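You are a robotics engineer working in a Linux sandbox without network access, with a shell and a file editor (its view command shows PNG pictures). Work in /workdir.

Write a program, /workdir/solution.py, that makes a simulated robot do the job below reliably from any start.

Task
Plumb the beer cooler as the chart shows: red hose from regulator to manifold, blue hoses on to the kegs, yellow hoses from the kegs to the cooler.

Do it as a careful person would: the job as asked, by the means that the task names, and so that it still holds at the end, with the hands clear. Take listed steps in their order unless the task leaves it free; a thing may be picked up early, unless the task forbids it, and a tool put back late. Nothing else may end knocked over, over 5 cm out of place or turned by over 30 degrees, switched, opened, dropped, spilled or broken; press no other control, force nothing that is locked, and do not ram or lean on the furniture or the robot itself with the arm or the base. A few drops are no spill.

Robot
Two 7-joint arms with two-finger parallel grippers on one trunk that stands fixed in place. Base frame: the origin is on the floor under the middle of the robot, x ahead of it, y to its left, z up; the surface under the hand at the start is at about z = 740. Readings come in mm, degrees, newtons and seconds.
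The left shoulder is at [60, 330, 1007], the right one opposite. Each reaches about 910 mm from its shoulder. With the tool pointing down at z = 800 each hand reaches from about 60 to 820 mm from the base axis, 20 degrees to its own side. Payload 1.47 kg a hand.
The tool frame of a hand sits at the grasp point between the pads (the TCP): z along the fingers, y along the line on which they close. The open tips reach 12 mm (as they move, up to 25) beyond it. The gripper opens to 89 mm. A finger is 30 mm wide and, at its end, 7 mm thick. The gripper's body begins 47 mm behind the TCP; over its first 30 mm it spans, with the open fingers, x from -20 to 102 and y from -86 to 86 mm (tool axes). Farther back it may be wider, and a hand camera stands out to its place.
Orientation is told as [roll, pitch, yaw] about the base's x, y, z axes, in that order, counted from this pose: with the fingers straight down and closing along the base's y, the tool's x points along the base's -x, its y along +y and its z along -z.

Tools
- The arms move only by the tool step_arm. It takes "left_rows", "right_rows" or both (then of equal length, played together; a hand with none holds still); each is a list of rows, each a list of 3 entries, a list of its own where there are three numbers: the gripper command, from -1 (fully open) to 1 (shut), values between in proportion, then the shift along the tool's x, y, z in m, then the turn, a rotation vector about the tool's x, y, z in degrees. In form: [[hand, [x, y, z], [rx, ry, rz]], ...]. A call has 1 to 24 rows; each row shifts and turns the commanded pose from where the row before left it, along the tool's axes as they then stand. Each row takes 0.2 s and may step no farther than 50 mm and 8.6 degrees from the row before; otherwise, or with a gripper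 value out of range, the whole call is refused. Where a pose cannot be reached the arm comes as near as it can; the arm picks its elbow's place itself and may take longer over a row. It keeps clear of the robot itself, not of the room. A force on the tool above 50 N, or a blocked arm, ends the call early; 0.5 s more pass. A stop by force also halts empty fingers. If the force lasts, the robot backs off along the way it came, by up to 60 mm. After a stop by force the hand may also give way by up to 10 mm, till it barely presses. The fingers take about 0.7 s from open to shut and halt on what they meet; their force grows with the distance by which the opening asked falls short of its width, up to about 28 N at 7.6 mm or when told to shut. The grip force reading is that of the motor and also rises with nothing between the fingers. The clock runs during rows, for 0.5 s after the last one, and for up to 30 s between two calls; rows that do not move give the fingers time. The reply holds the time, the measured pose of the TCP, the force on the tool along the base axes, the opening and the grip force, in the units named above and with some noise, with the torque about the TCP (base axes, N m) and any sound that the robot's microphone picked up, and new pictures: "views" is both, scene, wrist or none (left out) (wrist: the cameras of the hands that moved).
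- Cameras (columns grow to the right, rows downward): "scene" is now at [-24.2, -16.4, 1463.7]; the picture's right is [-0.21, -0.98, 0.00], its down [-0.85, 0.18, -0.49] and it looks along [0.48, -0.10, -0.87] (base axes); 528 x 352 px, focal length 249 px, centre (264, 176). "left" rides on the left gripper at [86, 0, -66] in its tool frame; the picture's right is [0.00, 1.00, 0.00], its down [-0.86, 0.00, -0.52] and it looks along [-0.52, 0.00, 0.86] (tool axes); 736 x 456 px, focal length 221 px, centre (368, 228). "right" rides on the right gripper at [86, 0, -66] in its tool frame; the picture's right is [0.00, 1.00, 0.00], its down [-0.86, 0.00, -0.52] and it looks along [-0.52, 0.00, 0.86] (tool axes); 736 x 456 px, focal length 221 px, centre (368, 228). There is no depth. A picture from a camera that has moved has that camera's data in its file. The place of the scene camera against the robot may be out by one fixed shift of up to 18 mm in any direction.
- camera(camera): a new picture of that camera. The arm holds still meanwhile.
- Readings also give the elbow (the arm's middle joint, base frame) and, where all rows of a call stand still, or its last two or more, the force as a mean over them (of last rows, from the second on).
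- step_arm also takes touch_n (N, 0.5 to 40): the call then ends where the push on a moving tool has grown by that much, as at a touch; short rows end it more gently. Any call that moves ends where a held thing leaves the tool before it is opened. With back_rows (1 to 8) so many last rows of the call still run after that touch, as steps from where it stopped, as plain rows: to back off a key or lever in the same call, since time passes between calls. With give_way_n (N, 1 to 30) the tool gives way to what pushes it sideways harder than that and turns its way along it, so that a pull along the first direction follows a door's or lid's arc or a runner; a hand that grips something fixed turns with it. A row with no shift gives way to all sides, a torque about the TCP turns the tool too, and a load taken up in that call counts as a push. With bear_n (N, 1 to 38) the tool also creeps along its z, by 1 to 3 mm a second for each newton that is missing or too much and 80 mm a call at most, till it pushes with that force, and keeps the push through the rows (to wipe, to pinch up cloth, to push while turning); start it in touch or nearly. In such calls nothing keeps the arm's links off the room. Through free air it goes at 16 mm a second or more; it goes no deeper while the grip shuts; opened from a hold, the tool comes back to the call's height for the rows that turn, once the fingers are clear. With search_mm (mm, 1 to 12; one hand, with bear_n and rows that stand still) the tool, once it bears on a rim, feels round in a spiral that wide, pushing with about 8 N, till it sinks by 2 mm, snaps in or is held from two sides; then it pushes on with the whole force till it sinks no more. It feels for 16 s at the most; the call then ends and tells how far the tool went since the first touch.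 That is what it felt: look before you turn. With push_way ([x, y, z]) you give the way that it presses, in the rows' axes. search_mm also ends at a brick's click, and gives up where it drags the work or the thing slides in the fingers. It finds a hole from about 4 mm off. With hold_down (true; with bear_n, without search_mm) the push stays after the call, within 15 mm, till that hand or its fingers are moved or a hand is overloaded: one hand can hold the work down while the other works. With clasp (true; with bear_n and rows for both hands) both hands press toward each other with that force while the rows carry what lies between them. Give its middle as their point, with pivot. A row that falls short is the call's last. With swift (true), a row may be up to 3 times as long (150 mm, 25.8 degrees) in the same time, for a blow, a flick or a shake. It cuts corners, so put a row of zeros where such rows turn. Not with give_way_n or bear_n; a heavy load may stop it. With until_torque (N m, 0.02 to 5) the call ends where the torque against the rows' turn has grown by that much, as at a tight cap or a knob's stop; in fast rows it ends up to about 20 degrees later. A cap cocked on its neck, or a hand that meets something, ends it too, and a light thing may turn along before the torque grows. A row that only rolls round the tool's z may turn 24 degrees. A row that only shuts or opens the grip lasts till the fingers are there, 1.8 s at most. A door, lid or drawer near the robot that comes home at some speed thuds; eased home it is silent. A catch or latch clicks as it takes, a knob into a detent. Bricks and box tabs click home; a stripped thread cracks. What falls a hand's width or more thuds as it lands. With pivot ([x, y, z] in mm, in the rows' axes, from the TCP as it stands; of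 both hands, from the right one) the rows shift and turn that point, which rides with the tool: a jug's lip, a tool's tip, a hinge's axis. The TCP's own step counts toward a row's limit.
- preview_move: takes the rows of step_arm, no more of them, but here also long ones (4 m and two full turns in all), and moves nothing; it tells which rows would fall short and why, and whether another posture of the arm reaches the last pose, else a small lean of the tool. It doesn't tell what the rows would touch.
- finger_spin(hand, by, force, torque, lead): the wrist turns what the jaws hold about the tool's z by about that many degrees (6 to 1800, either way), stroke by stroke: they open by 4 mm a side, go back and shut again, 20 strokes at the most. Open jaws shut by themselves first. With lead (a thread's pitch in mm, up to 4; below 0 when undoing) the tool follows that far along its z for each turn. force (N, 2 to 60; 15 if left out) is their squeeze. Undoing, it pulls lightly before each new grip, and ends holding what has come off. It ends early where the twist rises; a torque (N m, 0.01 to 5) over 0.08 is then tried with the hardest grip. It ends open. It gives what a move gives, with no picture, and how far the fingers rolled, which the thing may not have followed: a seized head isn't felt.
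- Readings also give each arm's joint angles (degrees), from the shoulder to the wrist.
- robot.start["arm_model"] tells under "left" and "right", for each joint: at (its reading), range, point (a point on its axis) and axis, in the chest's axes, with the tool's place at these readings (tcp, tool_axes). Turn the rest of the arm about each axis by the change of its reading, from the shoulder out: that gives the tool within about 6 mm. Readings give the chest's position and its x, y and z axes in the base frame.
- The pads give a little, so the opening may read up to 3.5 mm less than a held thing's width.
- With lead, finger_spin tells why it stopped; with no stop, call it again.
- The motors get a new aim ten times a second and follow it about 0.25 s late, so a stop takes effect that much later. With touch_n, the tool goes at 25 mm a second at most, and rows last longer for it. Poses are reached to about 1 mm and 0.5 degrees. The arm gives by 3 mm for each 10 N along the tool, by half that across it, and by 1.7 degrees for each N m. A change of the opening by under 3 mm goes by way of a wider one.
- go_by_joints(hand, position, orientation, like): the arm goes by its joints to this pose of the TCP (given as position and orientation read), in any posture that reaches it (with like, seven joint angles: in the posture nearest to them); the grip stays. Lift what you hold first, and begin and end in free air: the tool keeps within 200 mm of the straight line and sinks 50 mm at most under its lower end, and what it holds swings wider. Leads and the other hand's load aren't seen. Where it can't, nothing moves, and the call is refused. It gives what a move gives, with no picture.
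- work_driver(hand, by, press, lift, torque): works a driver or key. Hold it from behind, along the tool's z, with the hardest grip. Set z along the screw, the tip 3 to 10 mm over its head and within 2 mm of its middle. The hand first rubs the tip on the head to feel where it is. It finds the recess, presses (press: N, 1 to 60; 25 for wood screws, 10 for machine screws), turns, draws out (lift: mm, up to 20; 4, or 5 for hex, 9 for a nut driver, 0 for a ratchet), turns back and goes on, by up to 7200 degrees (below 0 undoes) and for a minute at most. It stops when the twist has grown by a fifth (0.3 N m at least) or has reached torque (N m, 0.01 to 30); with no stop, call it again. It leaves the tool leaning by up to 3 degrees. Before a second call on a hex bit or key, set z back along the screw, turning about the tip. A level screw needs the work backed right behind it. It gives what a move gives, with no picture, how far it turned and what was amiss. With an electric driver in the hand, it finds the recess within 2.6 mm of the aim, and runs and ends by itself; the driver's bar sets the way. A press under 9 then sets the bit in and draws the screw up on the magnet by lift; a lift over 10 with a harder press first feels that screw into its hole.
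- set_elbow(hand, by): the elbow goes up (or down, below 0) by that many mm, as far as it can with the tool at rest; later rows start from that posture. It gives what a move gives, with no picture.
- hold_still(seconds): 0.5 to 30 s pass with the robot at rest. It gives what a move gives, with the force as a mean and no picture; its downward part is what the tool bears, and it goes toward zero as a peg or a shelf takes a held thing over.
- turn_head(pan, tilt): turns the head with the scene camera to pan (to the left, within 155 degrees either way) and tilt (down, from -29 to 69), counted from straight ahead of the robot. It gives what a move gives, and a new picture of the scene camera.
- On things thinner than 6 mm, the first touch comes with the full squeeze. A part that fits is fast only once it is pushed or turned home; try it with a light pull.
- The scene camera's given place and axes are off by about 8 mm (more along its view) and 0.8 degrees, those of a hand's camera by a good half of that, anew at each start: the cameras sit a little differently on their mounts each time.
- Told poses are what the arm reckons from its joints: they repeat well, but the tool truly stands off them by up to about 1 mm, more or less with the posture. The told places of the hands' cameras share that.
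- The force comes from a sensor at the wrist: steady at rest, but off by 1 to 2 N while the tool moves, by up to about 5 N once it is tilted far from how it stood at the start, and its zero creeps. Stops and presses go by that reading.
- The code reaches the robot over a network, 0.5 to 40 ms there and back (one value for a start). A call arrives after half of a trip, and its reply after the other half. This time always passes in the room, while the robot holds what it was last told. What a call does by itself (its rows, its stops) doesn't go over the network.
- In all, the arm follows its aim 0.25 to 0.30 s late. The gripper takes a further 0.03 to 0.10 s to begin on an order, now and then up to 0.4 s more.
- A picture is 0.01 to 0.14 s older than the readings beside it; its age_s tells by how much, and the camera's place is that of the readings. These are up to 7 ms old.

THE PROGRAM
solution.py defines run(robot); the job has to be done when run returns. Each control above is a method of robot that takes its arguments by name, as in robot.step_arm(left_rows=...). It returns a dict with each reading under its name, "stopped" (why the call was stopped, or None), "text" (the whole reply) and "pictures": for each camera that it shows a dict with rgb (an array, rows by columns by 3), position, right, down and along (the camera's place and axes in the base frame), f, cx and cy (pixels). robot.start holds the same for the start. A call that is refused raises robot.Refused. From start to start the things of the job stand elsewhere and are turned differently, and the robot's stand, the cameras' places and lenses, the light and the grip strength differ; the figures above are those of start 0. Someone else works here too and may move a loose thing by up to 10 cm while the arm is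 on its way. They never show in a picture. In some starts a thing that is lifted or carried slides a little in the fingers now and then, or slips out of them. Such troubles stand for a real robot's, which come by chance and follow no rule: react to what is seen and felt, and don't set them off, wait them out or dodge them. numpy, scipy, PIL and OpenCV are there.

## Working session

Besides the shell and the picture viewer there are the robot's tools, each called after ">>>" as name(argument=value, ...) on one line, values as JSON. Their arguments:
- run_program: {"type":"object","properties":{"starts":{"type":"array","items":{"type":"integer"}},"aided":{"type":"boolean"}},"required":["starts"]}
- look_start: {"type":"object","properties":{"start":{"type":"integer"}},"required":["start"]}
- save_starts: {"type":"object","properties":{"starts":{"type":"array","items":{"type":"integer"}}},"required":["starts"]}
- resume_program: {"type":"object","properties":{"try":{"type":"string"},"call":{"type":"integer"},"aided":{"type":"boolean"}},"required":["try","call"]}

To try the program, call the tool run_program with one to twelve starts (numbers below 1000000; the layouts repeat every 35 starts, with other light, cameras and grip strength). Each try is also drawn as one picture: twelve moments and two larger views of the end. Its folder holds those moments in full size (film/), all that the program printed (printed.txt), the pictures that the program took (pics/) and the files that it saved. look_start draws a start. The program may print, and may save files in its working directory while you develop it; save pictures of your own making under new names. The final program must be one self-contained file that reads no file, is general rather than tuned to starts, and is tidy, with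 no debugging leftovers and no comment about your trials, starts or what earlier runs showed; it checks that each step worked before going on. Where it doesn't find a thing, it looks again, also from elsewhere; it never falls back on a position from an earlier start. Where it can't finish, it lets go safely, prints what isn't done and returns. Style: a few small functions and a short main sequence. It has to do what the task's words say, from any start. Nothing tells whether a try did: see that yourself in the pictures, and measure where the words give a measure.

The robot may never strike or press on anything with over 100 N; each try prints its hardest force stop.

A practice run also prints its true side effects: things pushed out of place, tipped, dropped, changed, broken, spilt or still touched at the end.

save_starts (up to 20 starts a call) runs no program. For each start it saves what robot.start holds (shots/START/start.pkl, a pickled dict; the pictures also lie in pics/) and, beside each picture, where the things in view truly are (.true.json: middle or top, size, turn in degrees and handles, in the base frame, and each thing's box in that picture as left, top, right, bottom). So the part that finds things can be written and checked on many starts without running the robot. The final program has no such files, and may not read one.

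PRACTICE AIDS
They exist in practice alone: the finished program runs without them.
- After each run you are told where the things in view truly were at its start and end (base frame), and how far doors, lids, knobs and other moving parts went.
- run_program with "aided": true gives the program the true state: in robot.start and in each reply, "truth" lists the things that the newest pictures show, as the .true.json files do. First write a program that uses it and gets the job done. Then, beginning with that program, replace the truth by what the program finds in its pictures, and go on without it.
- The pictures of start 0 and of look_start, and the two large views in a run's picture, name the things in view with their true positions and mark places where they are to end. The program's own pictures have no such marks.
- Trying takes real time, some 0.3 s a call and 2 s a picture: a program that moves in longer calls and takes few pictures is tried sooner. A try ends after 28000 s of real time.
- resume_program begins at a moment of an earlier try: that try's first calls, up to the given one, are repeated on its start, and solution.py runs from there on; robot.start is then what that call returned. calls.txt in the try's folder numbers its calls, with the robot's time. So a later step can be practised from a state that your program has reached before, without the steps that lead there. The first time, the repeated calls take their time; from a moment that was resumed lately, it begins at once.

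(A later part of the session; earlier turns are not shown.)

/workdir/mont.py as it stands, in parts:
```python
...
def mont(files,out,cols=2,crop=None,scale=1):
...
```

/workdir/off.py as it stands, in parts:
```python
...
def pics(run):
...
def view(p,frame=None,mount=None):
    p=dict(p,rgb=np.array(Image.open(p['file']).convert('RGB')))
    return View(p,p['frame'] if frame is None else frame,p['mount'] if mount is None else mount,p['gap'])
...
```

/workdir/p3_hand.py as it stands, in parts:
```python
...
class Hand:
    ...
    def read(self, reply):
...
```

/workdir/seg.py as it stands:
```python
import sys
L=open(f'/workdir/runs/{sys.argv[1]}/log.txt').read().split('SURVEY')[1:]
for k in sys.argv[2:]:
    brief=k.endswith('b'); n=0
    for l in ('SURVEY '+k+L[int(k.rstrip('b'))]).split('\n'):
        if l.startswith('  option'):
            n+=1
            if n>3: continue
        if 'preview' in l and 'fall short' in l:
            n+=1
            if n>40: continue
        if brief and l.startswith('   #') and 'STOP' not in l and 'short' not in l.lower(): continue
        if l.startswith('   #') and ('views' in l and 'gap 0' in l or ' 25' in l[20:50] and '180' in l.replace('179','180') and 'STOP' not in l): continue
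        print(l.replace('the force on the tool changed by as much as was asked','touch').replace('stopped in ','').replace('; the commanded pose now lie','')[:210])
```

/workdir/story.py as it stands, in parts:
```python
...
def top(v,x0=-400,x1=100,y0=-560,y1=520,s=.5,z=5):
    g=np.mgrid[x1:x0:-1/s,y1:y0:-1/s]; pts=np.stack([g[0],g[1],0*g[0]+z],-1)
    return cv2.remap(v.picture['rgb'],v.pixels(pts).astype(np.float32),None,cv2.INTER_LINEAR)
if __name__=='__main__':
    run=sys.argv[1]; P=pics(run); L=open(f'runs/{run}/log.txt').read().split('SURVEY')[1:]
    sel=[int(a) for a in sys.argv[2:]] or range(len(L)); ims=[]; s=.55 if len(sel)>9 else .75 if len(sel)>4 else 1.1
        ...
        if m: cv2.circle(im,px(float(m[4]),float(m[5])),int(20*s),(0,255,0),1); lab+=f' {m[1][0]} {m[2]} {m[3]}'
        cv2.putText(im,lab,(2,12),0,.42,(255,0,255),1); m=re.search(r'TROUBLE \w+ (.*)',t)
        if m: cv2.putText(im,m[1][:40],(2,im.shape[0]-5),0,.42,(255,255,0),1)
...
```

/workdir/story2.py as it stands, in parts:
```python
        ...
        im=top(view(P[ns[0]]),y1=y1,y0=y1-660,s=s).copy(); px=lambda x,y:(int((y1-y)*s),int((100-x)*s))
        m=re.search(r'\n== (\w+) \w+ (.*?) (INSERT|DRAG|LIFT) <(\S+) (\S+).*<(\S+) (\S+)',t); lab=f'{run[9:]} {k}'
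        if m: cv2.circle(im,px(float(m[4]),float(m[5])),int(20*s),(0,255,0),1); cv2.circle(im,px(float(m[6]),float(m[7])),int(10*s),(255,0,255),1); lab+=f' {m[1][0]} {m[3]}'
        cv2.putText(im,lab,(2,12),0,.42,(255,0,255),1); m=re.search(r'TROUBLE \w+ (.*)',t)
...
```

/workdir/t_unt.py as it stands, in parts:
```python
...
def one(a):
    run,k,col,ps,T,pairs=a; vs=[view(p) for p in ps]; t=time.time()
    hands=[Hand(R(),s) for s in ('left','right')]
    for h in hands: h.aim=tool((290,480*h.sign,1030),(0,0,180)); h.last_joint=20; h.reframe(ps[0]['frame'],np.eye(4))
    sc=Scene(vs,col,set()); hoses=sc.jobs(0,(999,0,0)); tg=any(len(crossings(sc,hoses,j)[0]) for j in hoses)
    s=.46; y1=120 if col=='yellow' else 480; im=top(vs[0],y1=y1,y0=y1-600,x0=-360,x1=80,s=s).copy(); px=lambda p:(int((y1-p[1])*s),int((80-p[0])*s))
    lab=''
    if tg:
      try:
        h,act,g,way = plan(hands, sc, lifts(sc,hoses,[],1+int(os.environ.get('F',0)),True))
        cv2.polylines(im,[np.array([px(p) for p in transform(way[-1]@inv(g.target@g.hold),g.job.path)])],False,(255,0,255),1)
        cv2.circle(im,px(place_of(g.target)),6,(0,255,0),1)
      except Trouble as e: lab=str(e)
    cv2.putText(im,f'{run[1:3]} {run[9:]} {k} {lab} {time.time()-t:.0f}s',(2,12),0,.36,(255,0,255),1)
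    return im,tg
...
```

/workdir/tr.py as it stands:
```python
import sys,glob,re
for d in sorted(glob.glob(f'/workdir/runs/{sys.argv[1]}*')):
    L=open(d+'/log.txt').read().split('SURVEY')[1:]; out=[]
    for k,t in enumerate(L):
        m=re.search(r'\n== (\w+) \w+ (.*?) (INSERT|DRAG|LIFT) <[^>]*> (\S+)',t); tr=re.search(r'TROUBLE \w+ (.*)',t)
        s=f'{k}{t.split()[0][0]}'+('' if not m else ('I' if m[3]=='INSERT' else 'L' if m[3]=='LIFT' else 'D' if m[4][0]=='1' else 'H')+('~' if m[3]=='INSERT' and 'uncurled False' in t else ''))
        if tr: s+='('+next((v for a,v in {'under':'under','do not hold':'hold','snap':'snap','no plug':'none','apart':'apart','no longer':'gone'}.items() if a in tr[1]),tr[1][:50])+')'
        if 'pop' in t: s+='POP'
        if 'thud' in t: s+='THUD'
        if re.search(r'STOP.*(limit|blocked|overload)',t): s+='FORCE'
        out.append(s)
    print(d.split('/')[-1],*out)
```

>>> run_program(starts=[19,24,1,2,28,34,10,27], aided=true)

```text
start 19: the program ran to its end; ended at 1913 s after 868 calls; force stops 0; side effects: none; picture: runs/015_start19/film.png
truly, at the start (base frame, mm): red hose middle [347.0, 190.0, 746.0]; red hose plug middle [381.0, 67.0, 748.0], turned 9.0 degrees; red hose plug middle [457.0, 118.0, 748.0], turned 47.0 degrees; blue hose middle [339.0, 50.0, 744.0]; blue hose plug middle [342.0, -104.0, 748.0], turned -173.0 degrees; blue hose plug middle [390.0, -105.0, 748.0], turned 175.0 degrees; blue hose middle [222.0, 39.0, 744.0]; blue hose plug middle [240.0, -119.0, 748.0], turned 174.0 degrees; blue hose plug middle [281.0, -108.0, 748.0], turned 53.0 degrees; yellow hose middle [330.0, -377.0, 745.0]; yellow hose plug middle [373.0, -227.0, 748.0], turned -22.0 degrees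; yellow hose plug middle [390.0, -230.0, 748.0], turned -18.0 degrees; yellow hose middle [266.0, -393.0, 750.0]; yellow hose plug middle [186.0, -259.0, 749.0], turned 16.0 degrees; yellow hose plug middle [231.0, -241.0, 748.0], turned 10.0 degrees
truly, at the end (base frame, mm): red hose middle [370.0, 198.0, 768.0]; red hose plug middle [488.0, 145.0, 790.0], turned -89.0 degrees; red hose plug middle [488.0, 250.0, 789.0], turned 101.0 degrees; blue hose middle [387.0, -121.0, 812.0]; blue hose plug middle [516.0, -246.0, 928.0], turned -96.0 degrees; blue hose plug middle [488.0, 45.0, 790.0], turned -97.0 degrees; blue hose middle [367.0, -20.0, 821.0]; blue hose plug middle [516.0, -76.0, 928.0], turned -108.0 degrees; blue hose plug middle [488.0, 95.0, 790.0], turned -96.0 degrees; yellow hose middle [244.0, -298.0, 745.0]; yellow hose plug middle [231.0, -140.0, 749.0], turned -92.0 degrees; yellow hose plug middle [250.0, -143.0, 748.0], turned -49.0 degrees; yellow hose middle [406.0, -277.0, 855.0]; yellow hose plug middle [488.0, -440.0, 790.0], turned -81.0 degrees; yellow hose plug middle [516.0, -124.0, 928.0], turned -90.0 degrees
Not finished: the yellow plugs could not all be put home. Never plugged: ['keg 2 BIERE', 'cooler 2']

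start 24: the program ran to its end; ended at 1614 s after 757 calls; force stops 1, the hardest at 62 N; side effects: none; picture: runs/015_start24/film.png
truly, at the start (base frame, mm): red hose middle [454.0, 289.0, 744.0]; red hose plug middle [411.0, 172.0, 748.0], turned 108.0 degrees; red hose plug middle [453.0, 165.0, 748.0], turned 155.0 degrees; blue hose middle [355.0, 151.0, 745.0]; blue hose plug middle [404.0, 0.0, 748.0], turned -158.0 degrees; blue hose plug middle [439.0, 18.0, 748.0], turned -155.0 degrees; blue hose middle [355.0, 261.0, 746.0]; blue hose plug middle [241.0, 148.0, 749.0], turned -101.0 degrees; blue hose plug middle [295.0, 112.0, 749.0], turned -81.0 degrees; yellow hose middle [410.0, -221.0, 744.0]; yellow hose plug middle [467.0, -73.0, 748.0], turned 16.0 degrees; yellow hose plug middle [497.0, -89.0, 748.0], turned 32.0 degrees; yellow hose middle [393.0, -277.0, 747.0]; yellow hose plug middle [272.0, -176.0, 748.0], turned -93.0 degrees; yellow hose plug middle [293.0, -157.0, 748.0], turned -44.0 degrees
truly, at the end (base frame, mm): red hose middle [378.0, 296.0, 769.0]; red hose plug middle [488.0, 350.0, 790.0], turned 98.0 degrees; red hose plug middle [488.0, 245.0, 790.0], turned 90.0 degrees; blue hose middle [393.0, -16.0, 829.0]; blue hose plug middle [488.0, 145.0, 790.0], turned 89.0 degrees; blue hose plug middle [516.0, -146.0, 928.0], turned 139.0 degrees; blue hose middle [365.0, 81.0, 833.0]; blue hose plug middle [488.0, 195.0, 790.0], turned 100.0 degrees; blue hose plug middle [516.0, 24.0, 928.0], turned -89.0 degrees; yellow hose middle [372.0, -274.0, 818.0]; yellow hose plug middle [516.0, -194.0, 928.0], turned -85.0 degrees; yellow hose plug middle [488.0, -409.0, 790.0], turned 90.0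 degrees; yellow hose middle [381.0, -168.0, 824.0]; yellow hose plug middle [516.0, -24.0, 928.0], turned -89.0 degrees; yellow hose plug middle [486.0, -341.0, 790.0], turned -85.0 degrees
All five hoses are plugged in as the chart shows.

start 1: the program ran to its end; ended at 1447 s after 706 calls; force stops 0; side effects: none; picture: runs/015_start1/film.png
truly, at the start (base frame, mm): red hose middle [397.0, 165.0, 746.0]; red hose plug middle [445.0, 52.0, 748.0], turned -147.0 degrees; red hose plug middle [475.0, 68.0, 748.0], turned -151.0 degrees; blue hose middle [366.0, 263.0, 746.0]; blue hose plug middle [273.0, 132.0, 749.0], turned -126.0 degrees; blue hose plug middle [349.0, 100.0, 749.0], turned -52.0 degrees; blue hose middle [297.0, 189.0, 749.0]; blue hose plug middle [323.0, 37.0, 749.0], turned -106.0 degrees; blue hose plug middle [372.0, 54.0, 753.0], turned 119.0 degrees; yellow hose middle [462.0, -204.0, 744.0]; yellow hose plug middle [423.0, -69.0, 748.0], turned 149.0 degrees; yellow hose plug middle [458.0, -46.0, 748.0], turned 63.0 degrees; yellow hose middle [286.0, -275.0, 744.0]; yellow hose plug middle [260.0, -118.0, 748.0], turned 26.0 degrees; yellow hose plug middle [302.0, -117.0, 748.0], turned 126.0 degrees
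truly, at the end (base frame, mm): red hose middle [378.0, 300.0, 777.0]; red hose plug middle [488.0, 245.0, 790.0], turned 88.0 degrees; red hose plug middle [488.0, 350.0, 790.0], turned 85.0 degrees; blue hose middle [401.0, -21.0, 828.0]; blue hose plug middle [516.0, -146.0, 928.0], turned 88.0 degrees; blue hose plug middle [488.0, 145.0, 790.0], turned 90.0 degrees; blue hose middle [366.0, 79.0, 834.0]; blue hose plug middle [488.0, 195.0, 790.0], turned -58.0 degrees; blue hose plug middle [516.0, 24.0, 928.0], turned -88.0 degrees; yellow hose middle [406.0, -167.0, 835.0]; yellow hose plug middle [488.0, -341.0, 790.0], turned -90.0 degrees; yellow hose plug middle [516.0, -24.0, 928.0], turned 89.0 degrees; yellow hose middle [372.0, -274.0, 818.0]; yellow hose plug middle [516.0, -194.0, 928.0], turned 88.0 degrees; yellow hose plug middle [488.0, -409.0, 790.0], turned 88.0 degrees
All five hoses are plugged in as the chart shows.

start 2: the program ran to its end; ended at 1093 s after 529 calls; force stops 0; side effects: none; picture: runs/015_start2/film.png
truly, at the start (base frame, mm): red hose middle [449.0, 302.0, 745.0]; red hose plug middle [386.0, 198.0, 749.0], turned -98.0 degrees; red hose plug middle [427.0, 178.0, 748.0], turned 38.0 degrees; blue hose middle [403.0, 140.0, 747.0]; blue hose plug middle [344.0, -5.0, 748.0], turned 6.0 degrees; blue hose plug middle [385.0, -17.0, 748.0], turned -15.0 degrees; blue hose middle [351.0, 248.0, 746.0]; blue hose plug middle [236.0, 137.0, 748.0], turned -40.0 degrees; blue hose plug middle [270.0, 115.0, 748.0], turned -38.0 degrees; yellow hose middle [450.0, -253.0, 744.0]; yellow hose plug middle [421.0, -111.0, 748.0], turned 133.0 degrees; yellow hose plug middle [459.0, -93.0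, 748.0], turned 52.0 degrees; yellow hose middle [295.0, -234.0, 744.0]; yellow hose plug middle [259.0, -80.0, 748.0], turned 30.0 degrees; yellow hose plug middle [301.0, -76.0, 748.0], turned 130.0 degrees
truly, at the end (base frame, mm): red hose middle [377.0, 298.0, 778.0]; red hose plug middle [488.0, 245.0, 790.0], turned -91.0 degrees; red hose plug middle [488.0, 350.0, 790.0], turned 88.0 degrees; blue hose middle [400.0, -12.0, 811.0]; blue hose plug middle [516.0, -146.0, 928.0], turned -88.0 degrees; blue hose plug middle [488.0, 145.0, 790.0], turned -90.0 degrees; blue hose middle [370.0, 78.0, 817.0]; blue hose plug middle [516.0, 24.0, 928.0], turned -92.0 degrees; blue hose plug middle [488.0, 195.0, 790.0], turned 90.0 degrees; yellow hose middle [409.0, -165.0, 831.0]; yellow hose plug middle [488.0, -341.0, 790.0], turned 90.0 degrees; yellow hose plug middle [516.0, -24.0, 928.0], turned 86.0 degrees; yellow hose middle [371.0, -275.0, 819.0]; yellow hose plug middle [516.0, -194.0, 928.0], turned -88.0 degrees; yellow hose plug middle [488.0, -409.0, 790.0], turned 81.0 degrees
All five hoses are plugged in as the chart shows.

start 28: the program ran to its end; ended at 1370 s after 621 calls; force stops 0; side effects: none; picture: runs/015_start28/film.png
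truly, at the start (base frame, mm): red hose middle [499.0, 350.0, 744.0]; red hose plug middle [510.0, 226.0, 748.0], turned 16.0 degrees; red hose plug middle [550.0, 237.0, 748.0], turned 130.0 degrees; blue hose middle [540.0, 123.0, 757.0]; blue hose plug middle [531.0, -21.0, 748.0], turned 179.0 degrees; blue hose plug middle [575.0, -20.0, 748.0], turned 1.0 degrees; blue hose middle [395.0, 270.0, 744.0]; blue hose plug middle [335.0, 123.0, 748.0], turned 139.0 degrees; blue hose plug middle [376.0, 113.0, 748.0], turned 22.0 degrees; yellow hose middle [392.0, -145.0, 748.0]; yellow hose plug middle [416.0, 8.0, 749.0], turned -144.0 degrees; yellow hose plug middle [469.0, -8.0, 748.0], turned 151.0 degrees; yellow hose middle [380.0, -238.0, 748.0]; yellow hose plug middle [302.0, -107.0, 750.0], turned -2.0 degrees; yellow hose plug middle [337.0, -87.0, 748.0], turned 25.0 degrees
truly, at the end (base frame, mm): red hose middle [488.0, 326.0, 771.0]; red hose plug middle [588.0, 399.0, 790.0], turned 101.0 degrees; red hose plug middle [588.0, 295.0, 790.0], turned 96.0 degrees; blue hose middle [507.0, 38.0, 853.0]; blue hose plug middle [588.0, 195.0, 790.0], turned -90.0 degrees; blue hose plug middle [616.0, -96.0, 928.0], turned 90.0 degrees; blue hose middle [468.0, 129.0, 820.0]; blue hose plug middle [616.0, 74.0, 928.0], turned -91.0 degrees; blue hose plug middle [588.0, 245.0, 790.0], turned 126.0 degrees; yellow hose middle [346.0, -154.0, 745.0]; yellow hose plug middle [367.0, 3.0, 750.0], turned -95.0 degrees; yellow hose plug middle [390.0, -8.0, 748.0], turned 162.0 degrees; yellow hose middle [484.0, -117.0, 836.0]; yellow hose plug middle [588.0, -291.0, 790.0], turned -91.0 degrees; yellow hose plug middle [616.0, 26.0, 928.0], turned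 -90.0 degrees
Not finished: the yellow plugs could not all be put home. Never plugged: ['keg 2 BIERE', 'cooler 2']

start 34: the program ran to its end; ended at 1205 s after 562 calls; force stops 0; side effects: none; picture: runs/015_start34/film.png
truly, at the start (base frame, mm): red hose middle [518.0, 185.0, 744.0]; red hose plug middle [450.0, 84.0, 748.0], turned -18.0 degrees; red hose plug middle [487.0, 63.0, 748.0], turned 129.0 degrees; blue hose middle [463.0, -10.0, 744.0]; blue hose plug middle [505.0, -123.0, 748.0], turned 77.0 degrees; blue hose plug middle [542.0, -143.0, 748.0], turned 110.0 degrees; blue hose middle [333.0, 178.0, 744.0]; blue hose plug middle [311.0, 21.0, 748.0], turned 153.0 degrees; blue hose plug middle [353.0, 21.0, 748.0], turned 37.0 degrees; yellow hose middle [384.0, -315.0, 747.0]; yellow hose plug middle [437.0, -168.0, 748.0], turned -35.0 degrees; yellow hose plug middle [505.0, -216.0, 750.0], turned -140.0 degrees; yellow hose middle [373.0, -371.0, 745.0]; yellow hose plug middle [237.0, -253.0, 748.0], turned -170.0 degrees; yellow hose plug middle [440.0, -204.0, 749.0], turned -122.0 degrees
truly, at the end (base frame, mm): red hose middle [421.0, 240.0, 769.0]; red hose plug middle [538.0, 195.0, 790.0], turned -87.0 degrees; red hose plug middle [538.0, 300.0, 790.0], turned 78.0 degrees; blue hose middle [479.0, -81.0, 813.0]; blue hose plug middle [538.0, 95.0, 790.0], turned 90.0 degrees; blue hose plug middle [566.0, -196.0, 928.0], turned -91.0 degrees; blue hose middle [301.0, 162.0, 709.0]; blue hose plug middle [536.0, 145.0, 790.0], turned -95.0 degrees; yellow hose middle [365.0, -307.0, 746.0]; yellow hose plug middle [364.0, -152.0, 748.0], turned 2.0 degrees; yellow hose plug middle [492.0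, -210.0, 749.0], turned 173.0 degrees; yellow hose middle [374.0, -314.0, 752.0]; yellow hose plug middle [324.0, -166.0, 748.0], turned -154.0 degrees; yellow hose plug middle [265.0, -197.0, 749.0], turned -132.0 degrees
Not finished: the blue plugs could not all be put home. Never plugged: ['keg 1 GAZ', 'keg 1 BIERE', 'keg 2 BIERE', 'cooler 1', 'cooler 2']

start 10: the program ran to its end; ended at 589 s after 313 calls; force stops 0; side effects: set blue hose a on the floor; picture: runs/015_start10/film.png
truly, at the start (base frame, mm): red hose middle [487.0, 248.0, 748.0]; red hose plug middle [533.0, 137.0, 755.0], turned -91.0 degrees; red hose plug middle [569.0, 162.0, 749.0], turned 172.0 degrees; blue hose middle [537.0, 201.0, 744.0]; blue hose plug middle [440.0, 75.0, 748.0], turned 29.0 degrees; blue hose plug middle [477.0, 54.0, 748.0], turned 0.0 degrees; blue hose middle [274.0, 246.0, 730.0]; blue hose plug middle [308.0, 90.0, 748.0], turned -160.0 degrees; blue hose plug middle [360.0, 118.0, 748.0], turned -150.0 degrees; yellow hose middle [527.0, -213.0, 745.0]; yellow hose plug middle [553.0, -81.0, 748.0], turned 119.0 degrees; yellow hose plug middle [593.0, -69.0, 748.0], turned 92.0 degrees; yellow hose middle [439.0, -238.0, 744.0]; yellow hose plug middle [441.0, -80.0, 748.0], turned 18.0 degrees; yellow hose plug middle [482.0, -86.0, 748.0], turned 109.0 degrees
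truly, at the end (base frame, mm): red hose middle [470.0, 297.0, 775.0]; red hose plug middle [588.0, 350.0, 790.0], turned -89.0 degrees; red hose plug middle [588.0, 245.0, 790.0], turned -90.0 degrees; blue hose middle [499.0, -17.0, 814.0]; blue hose plug middle [616.0, -146.0, 928.0], turned -90.0 degrees; blue hose plug middle [588.0, 145.0, 790.0], turned -51.0 degrees; yellow hose middle [527.0, -213.0, 745.0]; yellow hose plug middle [553.0, -81.0, 748.0], turned 43.0 degrees; yellow hose plug middle [593.0, -69.0, 748.0], turned 73.0 degrees; yellow hose middle [359.0, -141.0, 744.0]; yellow hose plug middle [339.0, 15.0, 748.0], turned 65.0 degrees; yellow hose plug middle [356.0, 17.0, 748.0], turned -179.0 degrees
Not finished: the blue plugs could not all be put home. Never plugged: ['manifold GAZ 1', 'keg 1 GAZ', 'keg 1 BIERE', 'keg 2 BIERE', 'cooler 1', 'cooler 2']

start 27: the program ran to its end; ended at 1046 s after 530 calls; force stops 0; side effects: none; picture: runs/015_start27/film.png
truly, at the start (base frame, mm): red hose middle [524.0, 278.0, 746.0]; red hose plug middle [472.0, 169.0, 748.0], turned 5.0 degrees; red hose plug middle [522.0, 159.0, 749.0], turned -52.0 degrees; blue hose middle [465.0, 188.0, 744.0]; blue hose plug middle [444.0, 29.0, 748.0], turned 158.0 degrees; blue hose plug middle [485.0, 32.0, 748.0], turned 15.0 degrees; blue hose middle [232.0, 198.0, 735.0]; blue hose plug middle [263.0, 42.0, 748.0], turned -160.0 degrees; blue hose plug middle [306.0, 59.0, 748.0], turned -158.0 degrees; yellow hose middle [427.0, -213.0, 744.0]; yellow hose plug middle [408.0, -55.0, 748.0], turned 24.0 degrees; yellow hose plug middle [450.0, -56.0, 748.0], turned 124.0 degrees; yellow hose middle [259.0, -276.0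, 743.0]; yellow hose plug middle [319.0, -129.0, 748.0], turned -30.0 degrees; yellow hose plug middle [355.0, -151.0, 748.0], turned -30.0 degrees
truly, at the end (base frame, mm): red hose middle [420.0, 297.0, 773.0]; red hose plug middle [538.0, 350.0, 790.0], turned 86.0 degrees; red hose plug middle [538.0, 245.0, 790.0], turned 88.0 degrees; blue hose middle [437.0, -22.0, 812.0]; blue hose plug middle [566.0, -146.0, 928.0], turned -104.0 degrees; blue hose plug middle [538.0, 145.0, 790.0], turned 92.0 degrees; blue hose middle [418.0, 82.0, 823.0]; blue hose plug middle [566.0, 24.0, 928.0], turned -90.0 degrees; blue hose plug middle [538.0, 195.0, 790.0], turned -90.0 degrees; yellow hose middle [450.0, -170.0, 840.0]; yellow hose plug middle [538.0, -341.0, 790.0], turned 90.0 degrees; yellow hose plug middle [566.0, -24.0, 928.0], turned 88.0 degrees; yellow hose middle [420.0, -275.0, 820.0]; yellow hose plug middle [566.0, -194.0, 928.0], turned 86.0 degrees; yellow hose plug middle [538.0, -409.0, 790.0], turned -87.0 degrees
All five hoses are plugged in as the chart shows.
```

```bash
cd /workdir && cp solution.py v/sol_015.py; python3 tr.py 015; grep -h -i "STOP" runs/015_start24/log.txt | grep -v "as much as" | cut -c1-250
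```

```text
015_start1 0y 1bL 2bL 3r(none) 4r(none) 5r(none) 6r(none) 7r(none) 8r(none) 9r(none) 10r(none) 11r(none) 12rD(under) 13rI~(under) 14rI 15rI~ 16r 17bI 18bI(the arm fell short) 19bI 20bH 21bI~ 22bH 23bI~ 24b 25yH 26yI~(under) 27yI~ 28yI 29yI 30yI 31y 32r 33b 34y
015_start10 0yL 1y 2b 3r 4rI 5rI~ 6r 7bI 8bITHUD 9b(none) 10b(none) 11b(none) 12b(none) 13b(none) 14b(none) 15b(none) 16b(none)
015_start19 0yL 1yL 2b 3r 4rI 5rI 6r 7bI 8bI 9bI 10bI 11b 12yH 13yH 14yH 15yH 16yI(gone) 17yD(under) 18yH 19yH(under) 20yH 21yH 22yD 23yI~(under) 24yI~ 25y(apart) 26yH 27y(apart) 28yH 29yI 30yH 31yH 32yH 33yH 34y(none) 35y(none) 36y(none) 37y(none) 38y(none) 39y(none)
015_start2 0y 1b 2rL 3r 4rH 5rI~ 6rI 7r 8bI 9b(apart) 10b(apart) 11bI 12bI 13bI 14b 15yH 16yI~ 17yH 18yI 19yI 20yI 21y 22r 23b 24y
015_start24 0yL 1y 2bL 3bL 4r 5rI~ 6rH 7rI~ 8r 9bH 10bI 11bH 12bI 13bH 14bH 15bI(under) 16bI 17bI 18b 19yH 20yI 21yI 22y(none) 23yHPOPTHUDFORCE 24yH 25yI 26yH 27yI 28yI 29y 30r 31b 32y
015_start27 0y 1b 2r 3rH 4rH 5rH 6rH 7rI 8rI 9r 10bI 11bI 12bI 13bI 14b 15yH 16yI~ 17yI 18yI 19yI 20y 21r 22b 23y
015_start28 0yL 1y(none) 2y(none) 3y(none) 4b 5r 6rI~ 7rH 8rI 9r 10bI~(under) 11bI(under) 12bI 13bI~ 14bI 15bI 16b 17yH 18yI~ 19y(apart) 20y(apart) 21yH 22yH 23yI 24y(none) 25y(none) 26y(none) 27y(none) 28y(none) 29y(none) 30y(none) 31yI(under)
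015_start34 0yL 1y(none) 2y(none) 3y(none) 4b 5r 6rI 7rI 8r 9bI(snap) 10bI~ 11bH(stopped in row 2 (left hand): the force on the too) 12bH(under) 13bH(under) 14bH 15bI 16bI 17bH 18bH 19bH 20b(none) 21b(none) 22b(none) 23b(none) 24b(none) 25b(none) 26b(none) 27b(none)
   #174 t396 L 4 bear_n search_mm <-20.5 349.8 68.4|-0.5 -2.7 -180.0> F [-1.3, -0.1, 0.4] gap 15.6 J [106, -109, 22] HEARD snap STOP stopped in row 4 (left hand): it sank and bears again, or is held from two sides; the commanded pose is now th [7.10 
   #223 t485 L 4 bear_n search_mm <-20.3 246.5 71.2|0.1 -0.2 0.3> F [-0.7, -0.2, -0.2] gap 15.9 J [-92, 103, 159] HEARD snap STOP stopped in row 4 (left hand): it sank and bears again, or is held from two sides; the commanded pose is now th [11.00 0.
   #284 t626 L 4 bear_n search_mm <-19.6 145.9 69.0|-0.4 -3.5 -179.7> F [-1.5, -1.5, 1.1] gap 15.6 J [89, -70, -9] HEARD snap STOP stopped in row 4 (left hand): it sank and bears again, or is held from two sides; the commanded pose is now th [7.00 0.
   #336 t758 R 4 bear_n search_mm <8.0 -146.1 206.6|0.7 -2.0 -179.9> F [-1.5, 0.1, -0.1] gap 15.9 J [62, -42, 18] HEARD snap STOP stopped in row 4 (right hand): it sank and bears again, or is held from two sides; the commanded pose is now t [9.70 0.3
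   #433 t975 L 4 bear_n search_mm <-18.3 195.1 75.2|-1.5 -4.5 -179.7> F [-2.3, -1.5, 0.4] gap 15.9 J [69, -52, 2] HEARD snap STOP stopped in row 4 (left hand): it sank and bears again, or is held from two sides; the commanded pose is now th [15.50 0.
   #458 t1025 L 4 bear_n search_mm <9.4 24.3 208.7|-1.6 -4.9 -179.6> F [-1.2, -1.1, 1.2] gap 15.6 J [72, -46, 21] HEARD snap STOP stopped in row 4 (left hand): it sank and bears again, or is held from two sides; the commanded pose is now th [12.20 -0
   #519 t1141 R 4 bear_n search_mm <-20.0 -341.4 69.4|0.0 -0.2 -0.3> F [-1.1, -0.2, -0.7] gap 15.9 J [-102, 99, 142] HEARD snap STOP stopped in row 4 (right hand): it sank and bears again, or is held from two sides; the commanded pose is now t [10.30
   #546 t1197 R 4 bear_n search_mm <9.2 -23.8 207.4|1.1 -4.0 179.2> F [-1.4, -1.0, -0.2] gap 15.6 J [77, -53, 19] HEARD snap STOP stopped in row 4 (right hand): it sank and bears again, or is held from two sides; the commanded pose is now t [7.20 0.4
   #586 t1273 R 10 <-189.6 -269.5 263.5|-1.7 1.0 129.1> F [0.4, -1.7, 1.3] gap 15.6 J [57, -30, 93] HEARD pop STOP stopped in row 4 (right hand): the force on the tool passed its limit at 62 N (the readings are from after the
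   #632 t1378 R 4 bear_n search_mm <8.8 -23.6 207.4|1.1 -3.1 179.1> F [-1.6, -0.5, 0.1] gap 15.6 J [77, -52, 20] HEARD snap STOP stopped in row 4 (right hand): it sank and bears again, or is held from two sides; the commanded pose is now t [9.80 0.50
   #681 t1481 R 4 bear_n search_mm <-20.2 -409.1 71.5|0.2 0.7 -0.4> F [-0.5, -0.8, -0.9] gap 15.9 J [11, -22, 166] HEARD snap STOP stopped in row 4 (right hand): it sank and bears again, or is held from two sides; the commanded pose is now t [10.70 0
   #707 t1532 R 4 bear_n search_mm <7.3 -193.9 206.9|0.2 -2.2 179.6> F [-1.3, 0.0, -1.2] gap 15.6 J [116, -89, 40] HEARD snap STOP stopped in row 4 (right hand): it sank and bears again, or is held from two sides; the commanded pose is now t [9.80 -0
```

```bash
cd /workdir && OMP_NUM_THREADS=1 python3 story.py 015_start19 12 13 14 15 16 17 18 20 21 22 23 25 27 29 30 31 32 33 34
```

```text
(no output)
```

View /workdir/v/m.png

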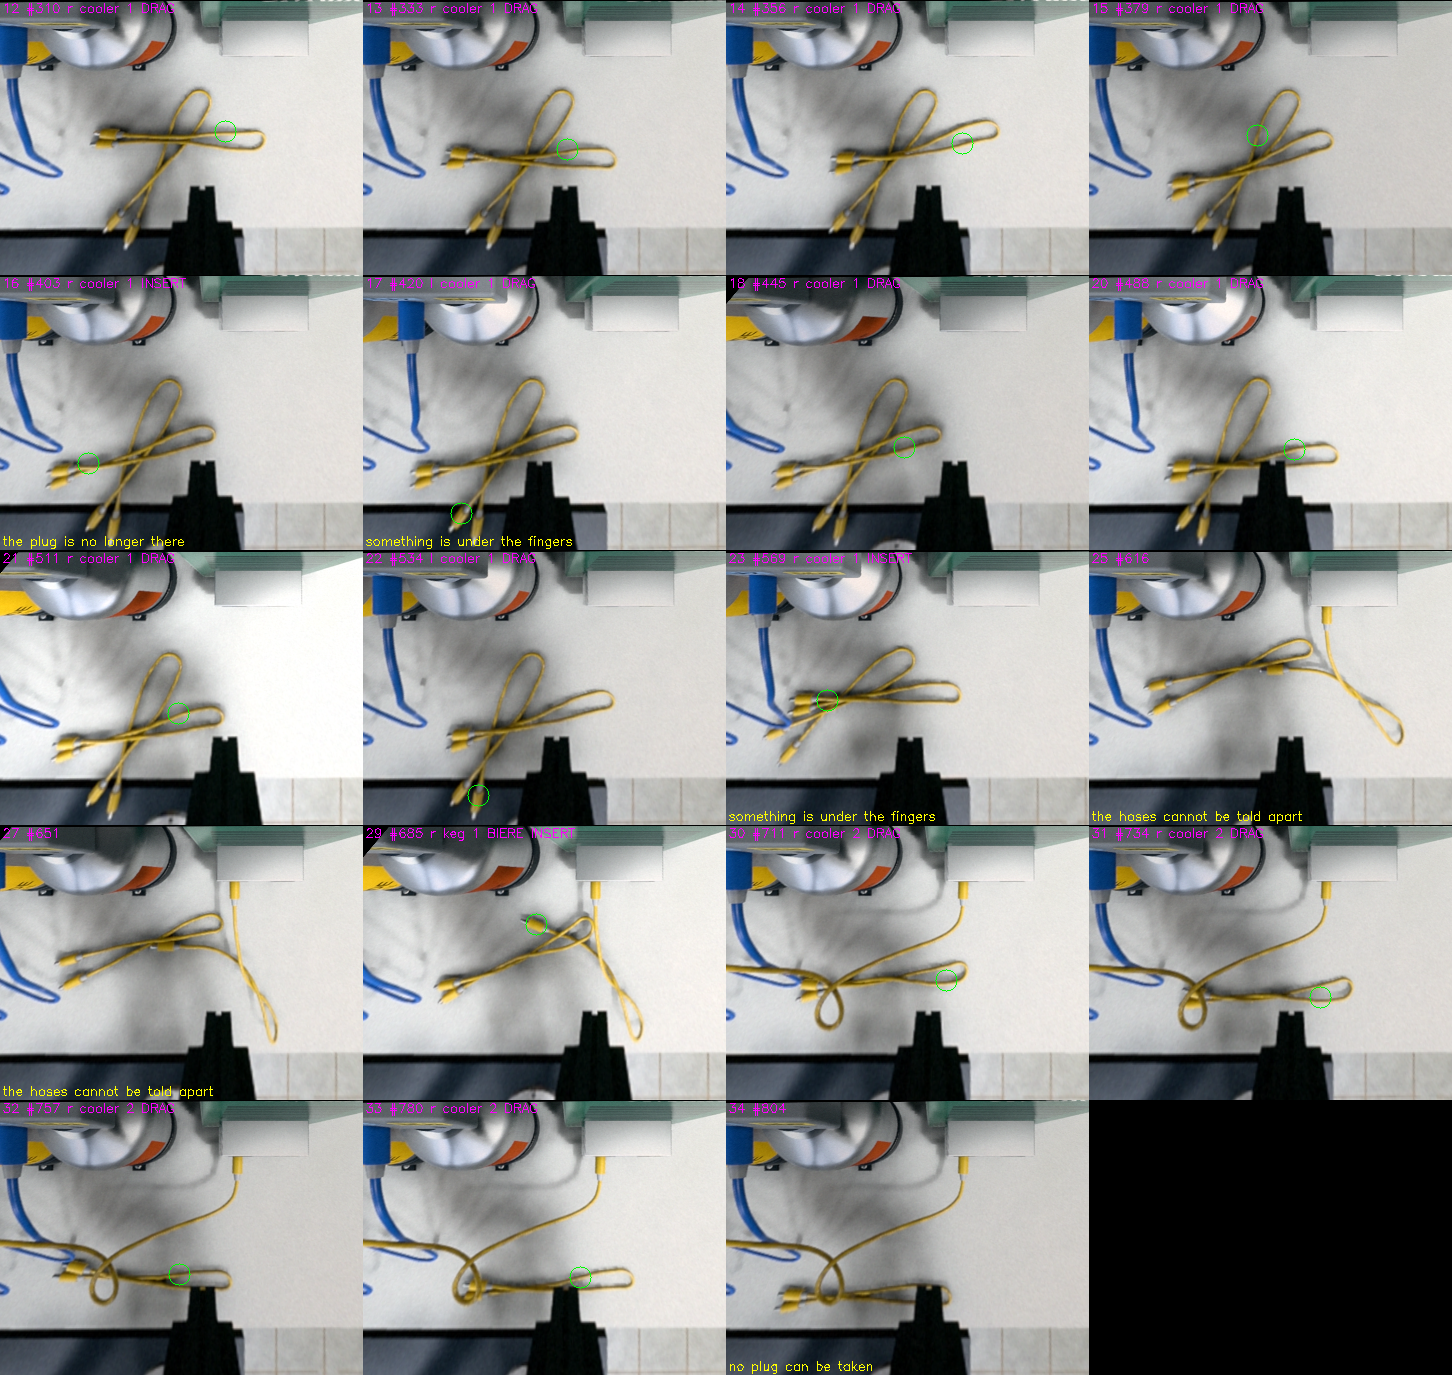

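```bash
cd /workdir && cat > story3.py <<'E'
# story3.py RUN:k,k,k RUN:k-k ...
from story import *
ims=[]; sel=[]
for a in sys.argv[1:]:
    run,ks=a.split(':'); run=run.replace('_','_start')
    for k in ks.split(','):
        k=[int(x) for x in k.split('-')]; sel+=[(run,i) for i in range(k[0],k[-1]+1)]
s=.42 if len(sel)>20 else .5 if len(sel)>12 else .6 if len(sel)>6 else .8
PP={}
for run,k in sel:
    P=PP.get(run) or PP.setdefault(run,pics(run)); t=open(f'runs/{run}/log.txt').read().split('SURVEY')[1:][k]
    ns=[int(n) for n in re.findall(r'V(\d+)',t.split('\n')[0])]
    y1=140 if 'yellow' in t[:10] else 450
    im=top(view(P[ns[int(os.environ.get('V',0))]]),y1=y1,y0=y1-640,x1=70,s=s).copy(); px=lambda x,y:(int((y1-y)*s),int((70-x)*s))
    m=re.search(r'\n== (\w+) \w+ (.*?) (INSERT|DRAG|LIFT) <(\S+) (\S+).*<(\S+) (\S+)',t); lab=f'{run[9:]} {k}'
    if m: cv2.circle(im,px(float(m[4]),float(m[5])),int(20*s),(0,255,0),1); cv2.circle(im,px(float(m[6]),float(m[7])),int(10*s),(255,0,255),1); lab+=f' {m[1][0]} {m[3]}'
    cv2.putText(im,lab,(2,12),0,.42,(255,0,255),1); m=re.search(r'TROUBLE \w+ (.*)',t)
    if m: cv2.putText(im,m[1][:40],(2,im.shape[0]-5),0,.42,(255,255,0),1)
    ims.append(im)
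mont(ims,'v/m.png',{.42:6,.5:5,.6:4,.8:3}[s])
E
OMP_NUM_THREADS=1 python3 story3.py 015_10:7-9 015_34:9-12,14-20 015_28:19,21-24,31
```

```text
(no output)
```

View /workdir/v/m.png

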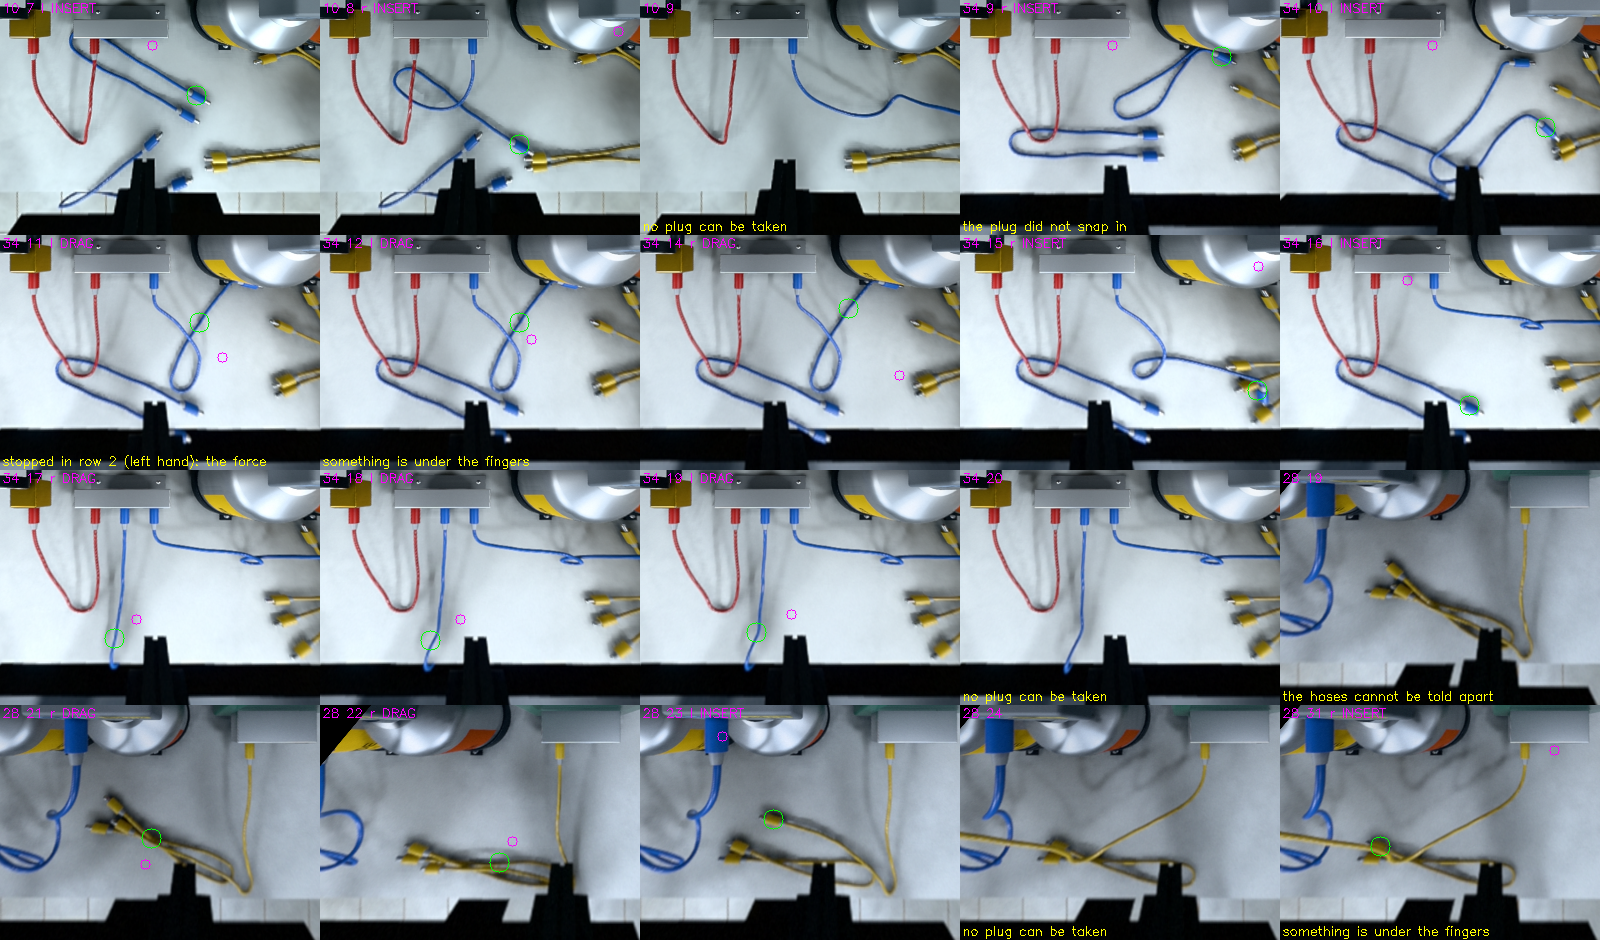

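```bash
cd /workdir && OMP_NUM_THREADS=1 python3 story3.py 015_1:3,12-14,18-20,26 015_24:15,22-24 015_2:9,11 015_27:3-6 015_28:10-11; python3 seg.py 015_start24 23 | grep -v "option\|preview\|plug\|holds" | cut -c1-170; python3 seg.py 015_start34 9 | grep -v "option\|preview\|plug\|holds" | cut -c1-170 | head -24;  python3 seg.py 015_start1 18 | grep -v "option\|plug\|holds" | cut -c1-170 | head -14
```

```text
SURVEY 23 yellow [V565 V567 V569 V571]
 MISSED [-2.48, -89.05, 8.46]
 costs {(0, 1):2 (0, 2):41 (1, 2):45 (2, 3):45 (1, 3):45 (0, 3):45} [[0 1] [2 3]]
plan cpu 3.0
== right yellow cooler 2 DRAG <-70.7 -230.0 5.9|0.0 0.0 67.5> 6.00 <0.0 0.0 19.1|0.0 0.0 0.0> 20 7 uncurled True <-212.6 -237.5 55.0|0.0 0.0 125.5>
   #573 t1247 R 20 <-65.8 -216.4 95.2|0.2 0.0 67.3> F [0.1, 0.1, 0.3] gap 0.0 J [69, -52, 132]
close 0.63 moved <0.0 0.5 0.0|0.0 0.0 -4.0>
   #575 t1251 R 2 touch_n <-70.5 -229.5 50.4|0.2 0.0 63.4> F [-0.2, 0.1, -0.1] gap 0.0 J [67, -51, 125]
   #576 t1252 R 1 <-70.5 -229.5 50.4|0.2 0.0 63.4> F [-0.1, 0.2, 0.1] gap 20.1 J [67, -51, 125]
   #577 t1254 R 6 touch_n <-70.3 -229.5 25.4|0.1 0.0 63.4> F [0.3, -0.1, 0.2] gap 20.1 J [64, -46, 117] STOP row 6 (right hand): touch; the commanded pose now l
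   #578 t1255 R 1 <-70.3 -229.5 25.3|0.1 0.0 63.4> F [0.1, 0.0, 0.0] gap 5.7 J [64, -46, 117]
   #579 t1260 R 24 touch_n <-154.2 -233.9 55.2|0.0 0.0 99.9> F [0.9, -0.3, -0.1] gap 5.7 J [63, -49, 116]
   #580 t1263 R 12 touch_n <-194.7 -236.5 57.2|-0.3 -0.3 120.9> F [4.9, -0.5, 0.3] gap 5.7 J [59, -47, 104] STOP row 11 (right hand): touch; the commanded pose now 
   #581 t1265 R 6 touch_n <-192.5 -235.2 28.4|-0.3 0.1 121.4> F [5.9, 2.6, 3.3] gap 5.7 J [63, -51, 102]
   #582 t1266 R 1 <-187.7 -233.2 32.1|-0.5 0.0 121.4> F [5.4, 2.5, 2.7] gap 18.3 J [63, -51, 101]
   #583 t1270 R 12 touch_n <-194.4 -237.5 85.8|-0.6 -0.0 121.7> F [6.7, -0.9, -0.8] gap 18.3 J [56, -42, 102]
   #584 t1271 R 4 <-190.5 -239.4 246.3|-0.8 1.0 121.1> F [22.1, -4.4, -18.5] gap 17.7 J [58, -28, 103]
   #585 t1272 R 1 <-190.0 -240.4 252.9|-0.8 1.4 121.0> F [27.4, -5.7, -24.4] gap 16.8 J [58, -27, 103]
   #586 t1273 R 10 <-189.6 -269.5 263.5|-1.7 1.0 129.1> F [0.4, -1.7, 1.3] gap 15.6 J [57, -30, 93] HEARD pop STOP row 4 (right hand): the force on the tool passed its li
   #587 t1275 R go_by_joints <-209.3 -480.2 290.8|-0.3 0.0 179.8> F [-0.1, 0.1, 0.6] gap 15.6 J [54, -42, 23] HEARD thud

SURVEY 9 blue [V194 V196 V198 V200]
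 MISSED [-7.79, -93.02, 8.06]
 costs {(0, 1):5 (0, 2):50 (1, 2):47 (2, 3):45 (1, 3):45 (0, 3):45} [[0 1] [2 3]]
   #202 t434 L 16 <-259.1 529.1 290.3|-0.1 0.1 -180.0> F [0.5, 0.0, 0.5] gap 0.0 J [49, -42, 19]
   #203 t435 L go_by_joints <-259.5 530.3 290.7|-0.1 0.2 -179.9> F [0.5, 0.1, 0.6] gap 0.0 J [52, -42, 22]
plan cpu 1.8
== right blue manifold GAZ 2 INSERT <-43.3 -72.4 8.0|0.0 0.0 -111.8> 16.00 <-7.0 -5.2 20.9|14.0 0.0 0.0> 28 0 uncurled True <-21.0 145.0 71.5|0.0 0.0 0.0>
   #205 t438 R 15 <-67.0 -71.5 96.7|14.1 -0.2 -111.8> F [0.6, -0.3, -0.2] gap 0.0 J [132, -96, 8]
close [0.14] [0.09] moved <-1.3 -0.8 -0.0|0.0 0.4 0.6>
   #207 t442 R 2 touch_n <-51.5 -60.7 53.6|14.0 0.4 -111.4> F [0.3, -0.1, -0.2] gap 0.0 J [140, -105, 11]
   #208 t443 R 1 <-51.6 -60.6 53.7|14.0 0.4 -111.4> F [0.1, -0.2, -0.5] gap 28.1 J [140, -105, 11]
   #209 t444 R 6 touch_n <-45.1 -62.6 29.3|14.0 0.4 -110.9> F [0.0, -0.2, -0.5] gap 28.1 J [143, -109, 12]
   #210 t446 R 1 <-45.4 -62.5 28.7|13.9 0.4 -110.9> F [0.1, -0.2, -0.4] gap 16.0 J [143, -109, 12]
   #211 t451 R 24 <-115.2 90.1 207.6|3.1 -2.9 -29.7> F [0.4, -0.2, -1.0] gap 16.0 J [156, -86, -68]
   #212 t454 R 11 <-65.9 144.4 106.2|0.1 0.0 -0.3> F [0.1, -0.1, -0.4] gap 16.0 J [174, -99, -100]
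   #213 t455 R 1 views <-65.7 144.1 106.6|0.1 0.0 -0.4> F [0.2, 0.2, -0.3] gap 16.0 J [174, -99, -100]
in hand [0.21] <-0.9 -0.3 -0.2|-0.0 0.7 0.4>
   #214 t457 R 1 touch_n <-40.4 145.2 70.7|0.0 -2.6 -0.2> F [-0.1, -0.2, -0.3] gap 16.0 J [175, -100, -100]
   #215 t466 R 4 bear_n search_mm <-28.4 145.5 69.5|0.1 -2.3 0.1> F [-3.0, 1.5, -2.2] gap 16.0 J [176, -100, -102] [3.00 -0.20 0.10] SHORT
wiggle [0 -5 0] <8.0 0.1 2.1|-0.1 -1.6 -0.5>
   #216 t467 R 17 bear_n <-27.6 145.2 69.5|0.5 -2.2 0.2> F [-5.7, 2.1, -2.0] gap 16.0 J [176, -100, -102] SHORT
wiggle [0 0 4] <7.2 -0.2 2.1|-0.5 -1.5 -0.6>
   #217 t468 R 17 bear_n <-26.9 145.2 69.7|0.4 -2.0 0.3> F [-9.3, 1.5, -1.3] gap 16.0 J [176, -100, -103] SHORT
wiggle [0 10 0] <6.5 -0.2 1.9|-0.4 -1.3 -0.7>
SURVEY 18 blue [V344 V346 V348 V350]
 costs {(0, 1):21 (0, 2):14 (0, 3):21 (1, 2):24 (1, 3):0 (2, 3):23} [[0 2] [1 3]]
   #352 t731 L 15 <-209.4 479.9 288.0|0.2 0.0 179.9> F [-0.3, -1.7, 0.7] gap 0.0 J [48, -43, 19]
   #353 t732 L go_by_joints <-208.4 480.0 290.4|0.2 0.0 179.9> F [-0.4, -1.6, 0.5] gap 0.0 J [52, -42, 22]
   #354 preview left every row is in reach
plan cpu 1.7
== left blue keg 2 GAZ INSERT <-230.9 -82.4 11.5|-0.0 -1.2 -97.3> 16.00 <-7.0 0.0 18.5|0.0 0.0 180.0> 28 0 uncurled True <7.0 -146.0 206.5|0.0 0.0 180.0>
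   #355 t736 L 18 <-227.8 -58.7 96.9|0.2 0.8 82.7> F [-0.3, -1.6, 0.8] gap 0.0 J [170, -108, -17]
close [0.08] [0.06] moved <0.7 0.9 -0.0|0.0 -0.1 1.7>
   #357 t739 L 1 touch_n <-229.1 -75.9 56.5|-0.2 1.6 84.4> F [-0.5, -1.7, 0.5] gap 0.0 J [175, -111, 0]
   #358 t740 L 1 <-228.9 -74.9 56.7|-0.2 1.6 84.4> F [-0.3, -1.6, 0.3] gap 27.9 J [175, -111, 0]
   #359 t742 L 6 touch_n <-228.7 -76.0 30.4|-0.2 1.5 84.5> F [0.0, -1.4, 0.9] gap 27.9 J [175, -112, 6]
   #360 t743 L 1 <-228.8 -75.9 30.4|-0.2 1.5 84.5> F [-0.1, -1.3, 1.0] gap 15.6 J [175, -112, 6]
   #361 t746 L 23 <-143.4 -127.9 197.0|0.2 0.4 155.7> F [-0.6, -1.3, 0.6] gap 16.1 J [175, -90, 68] SHORT
```

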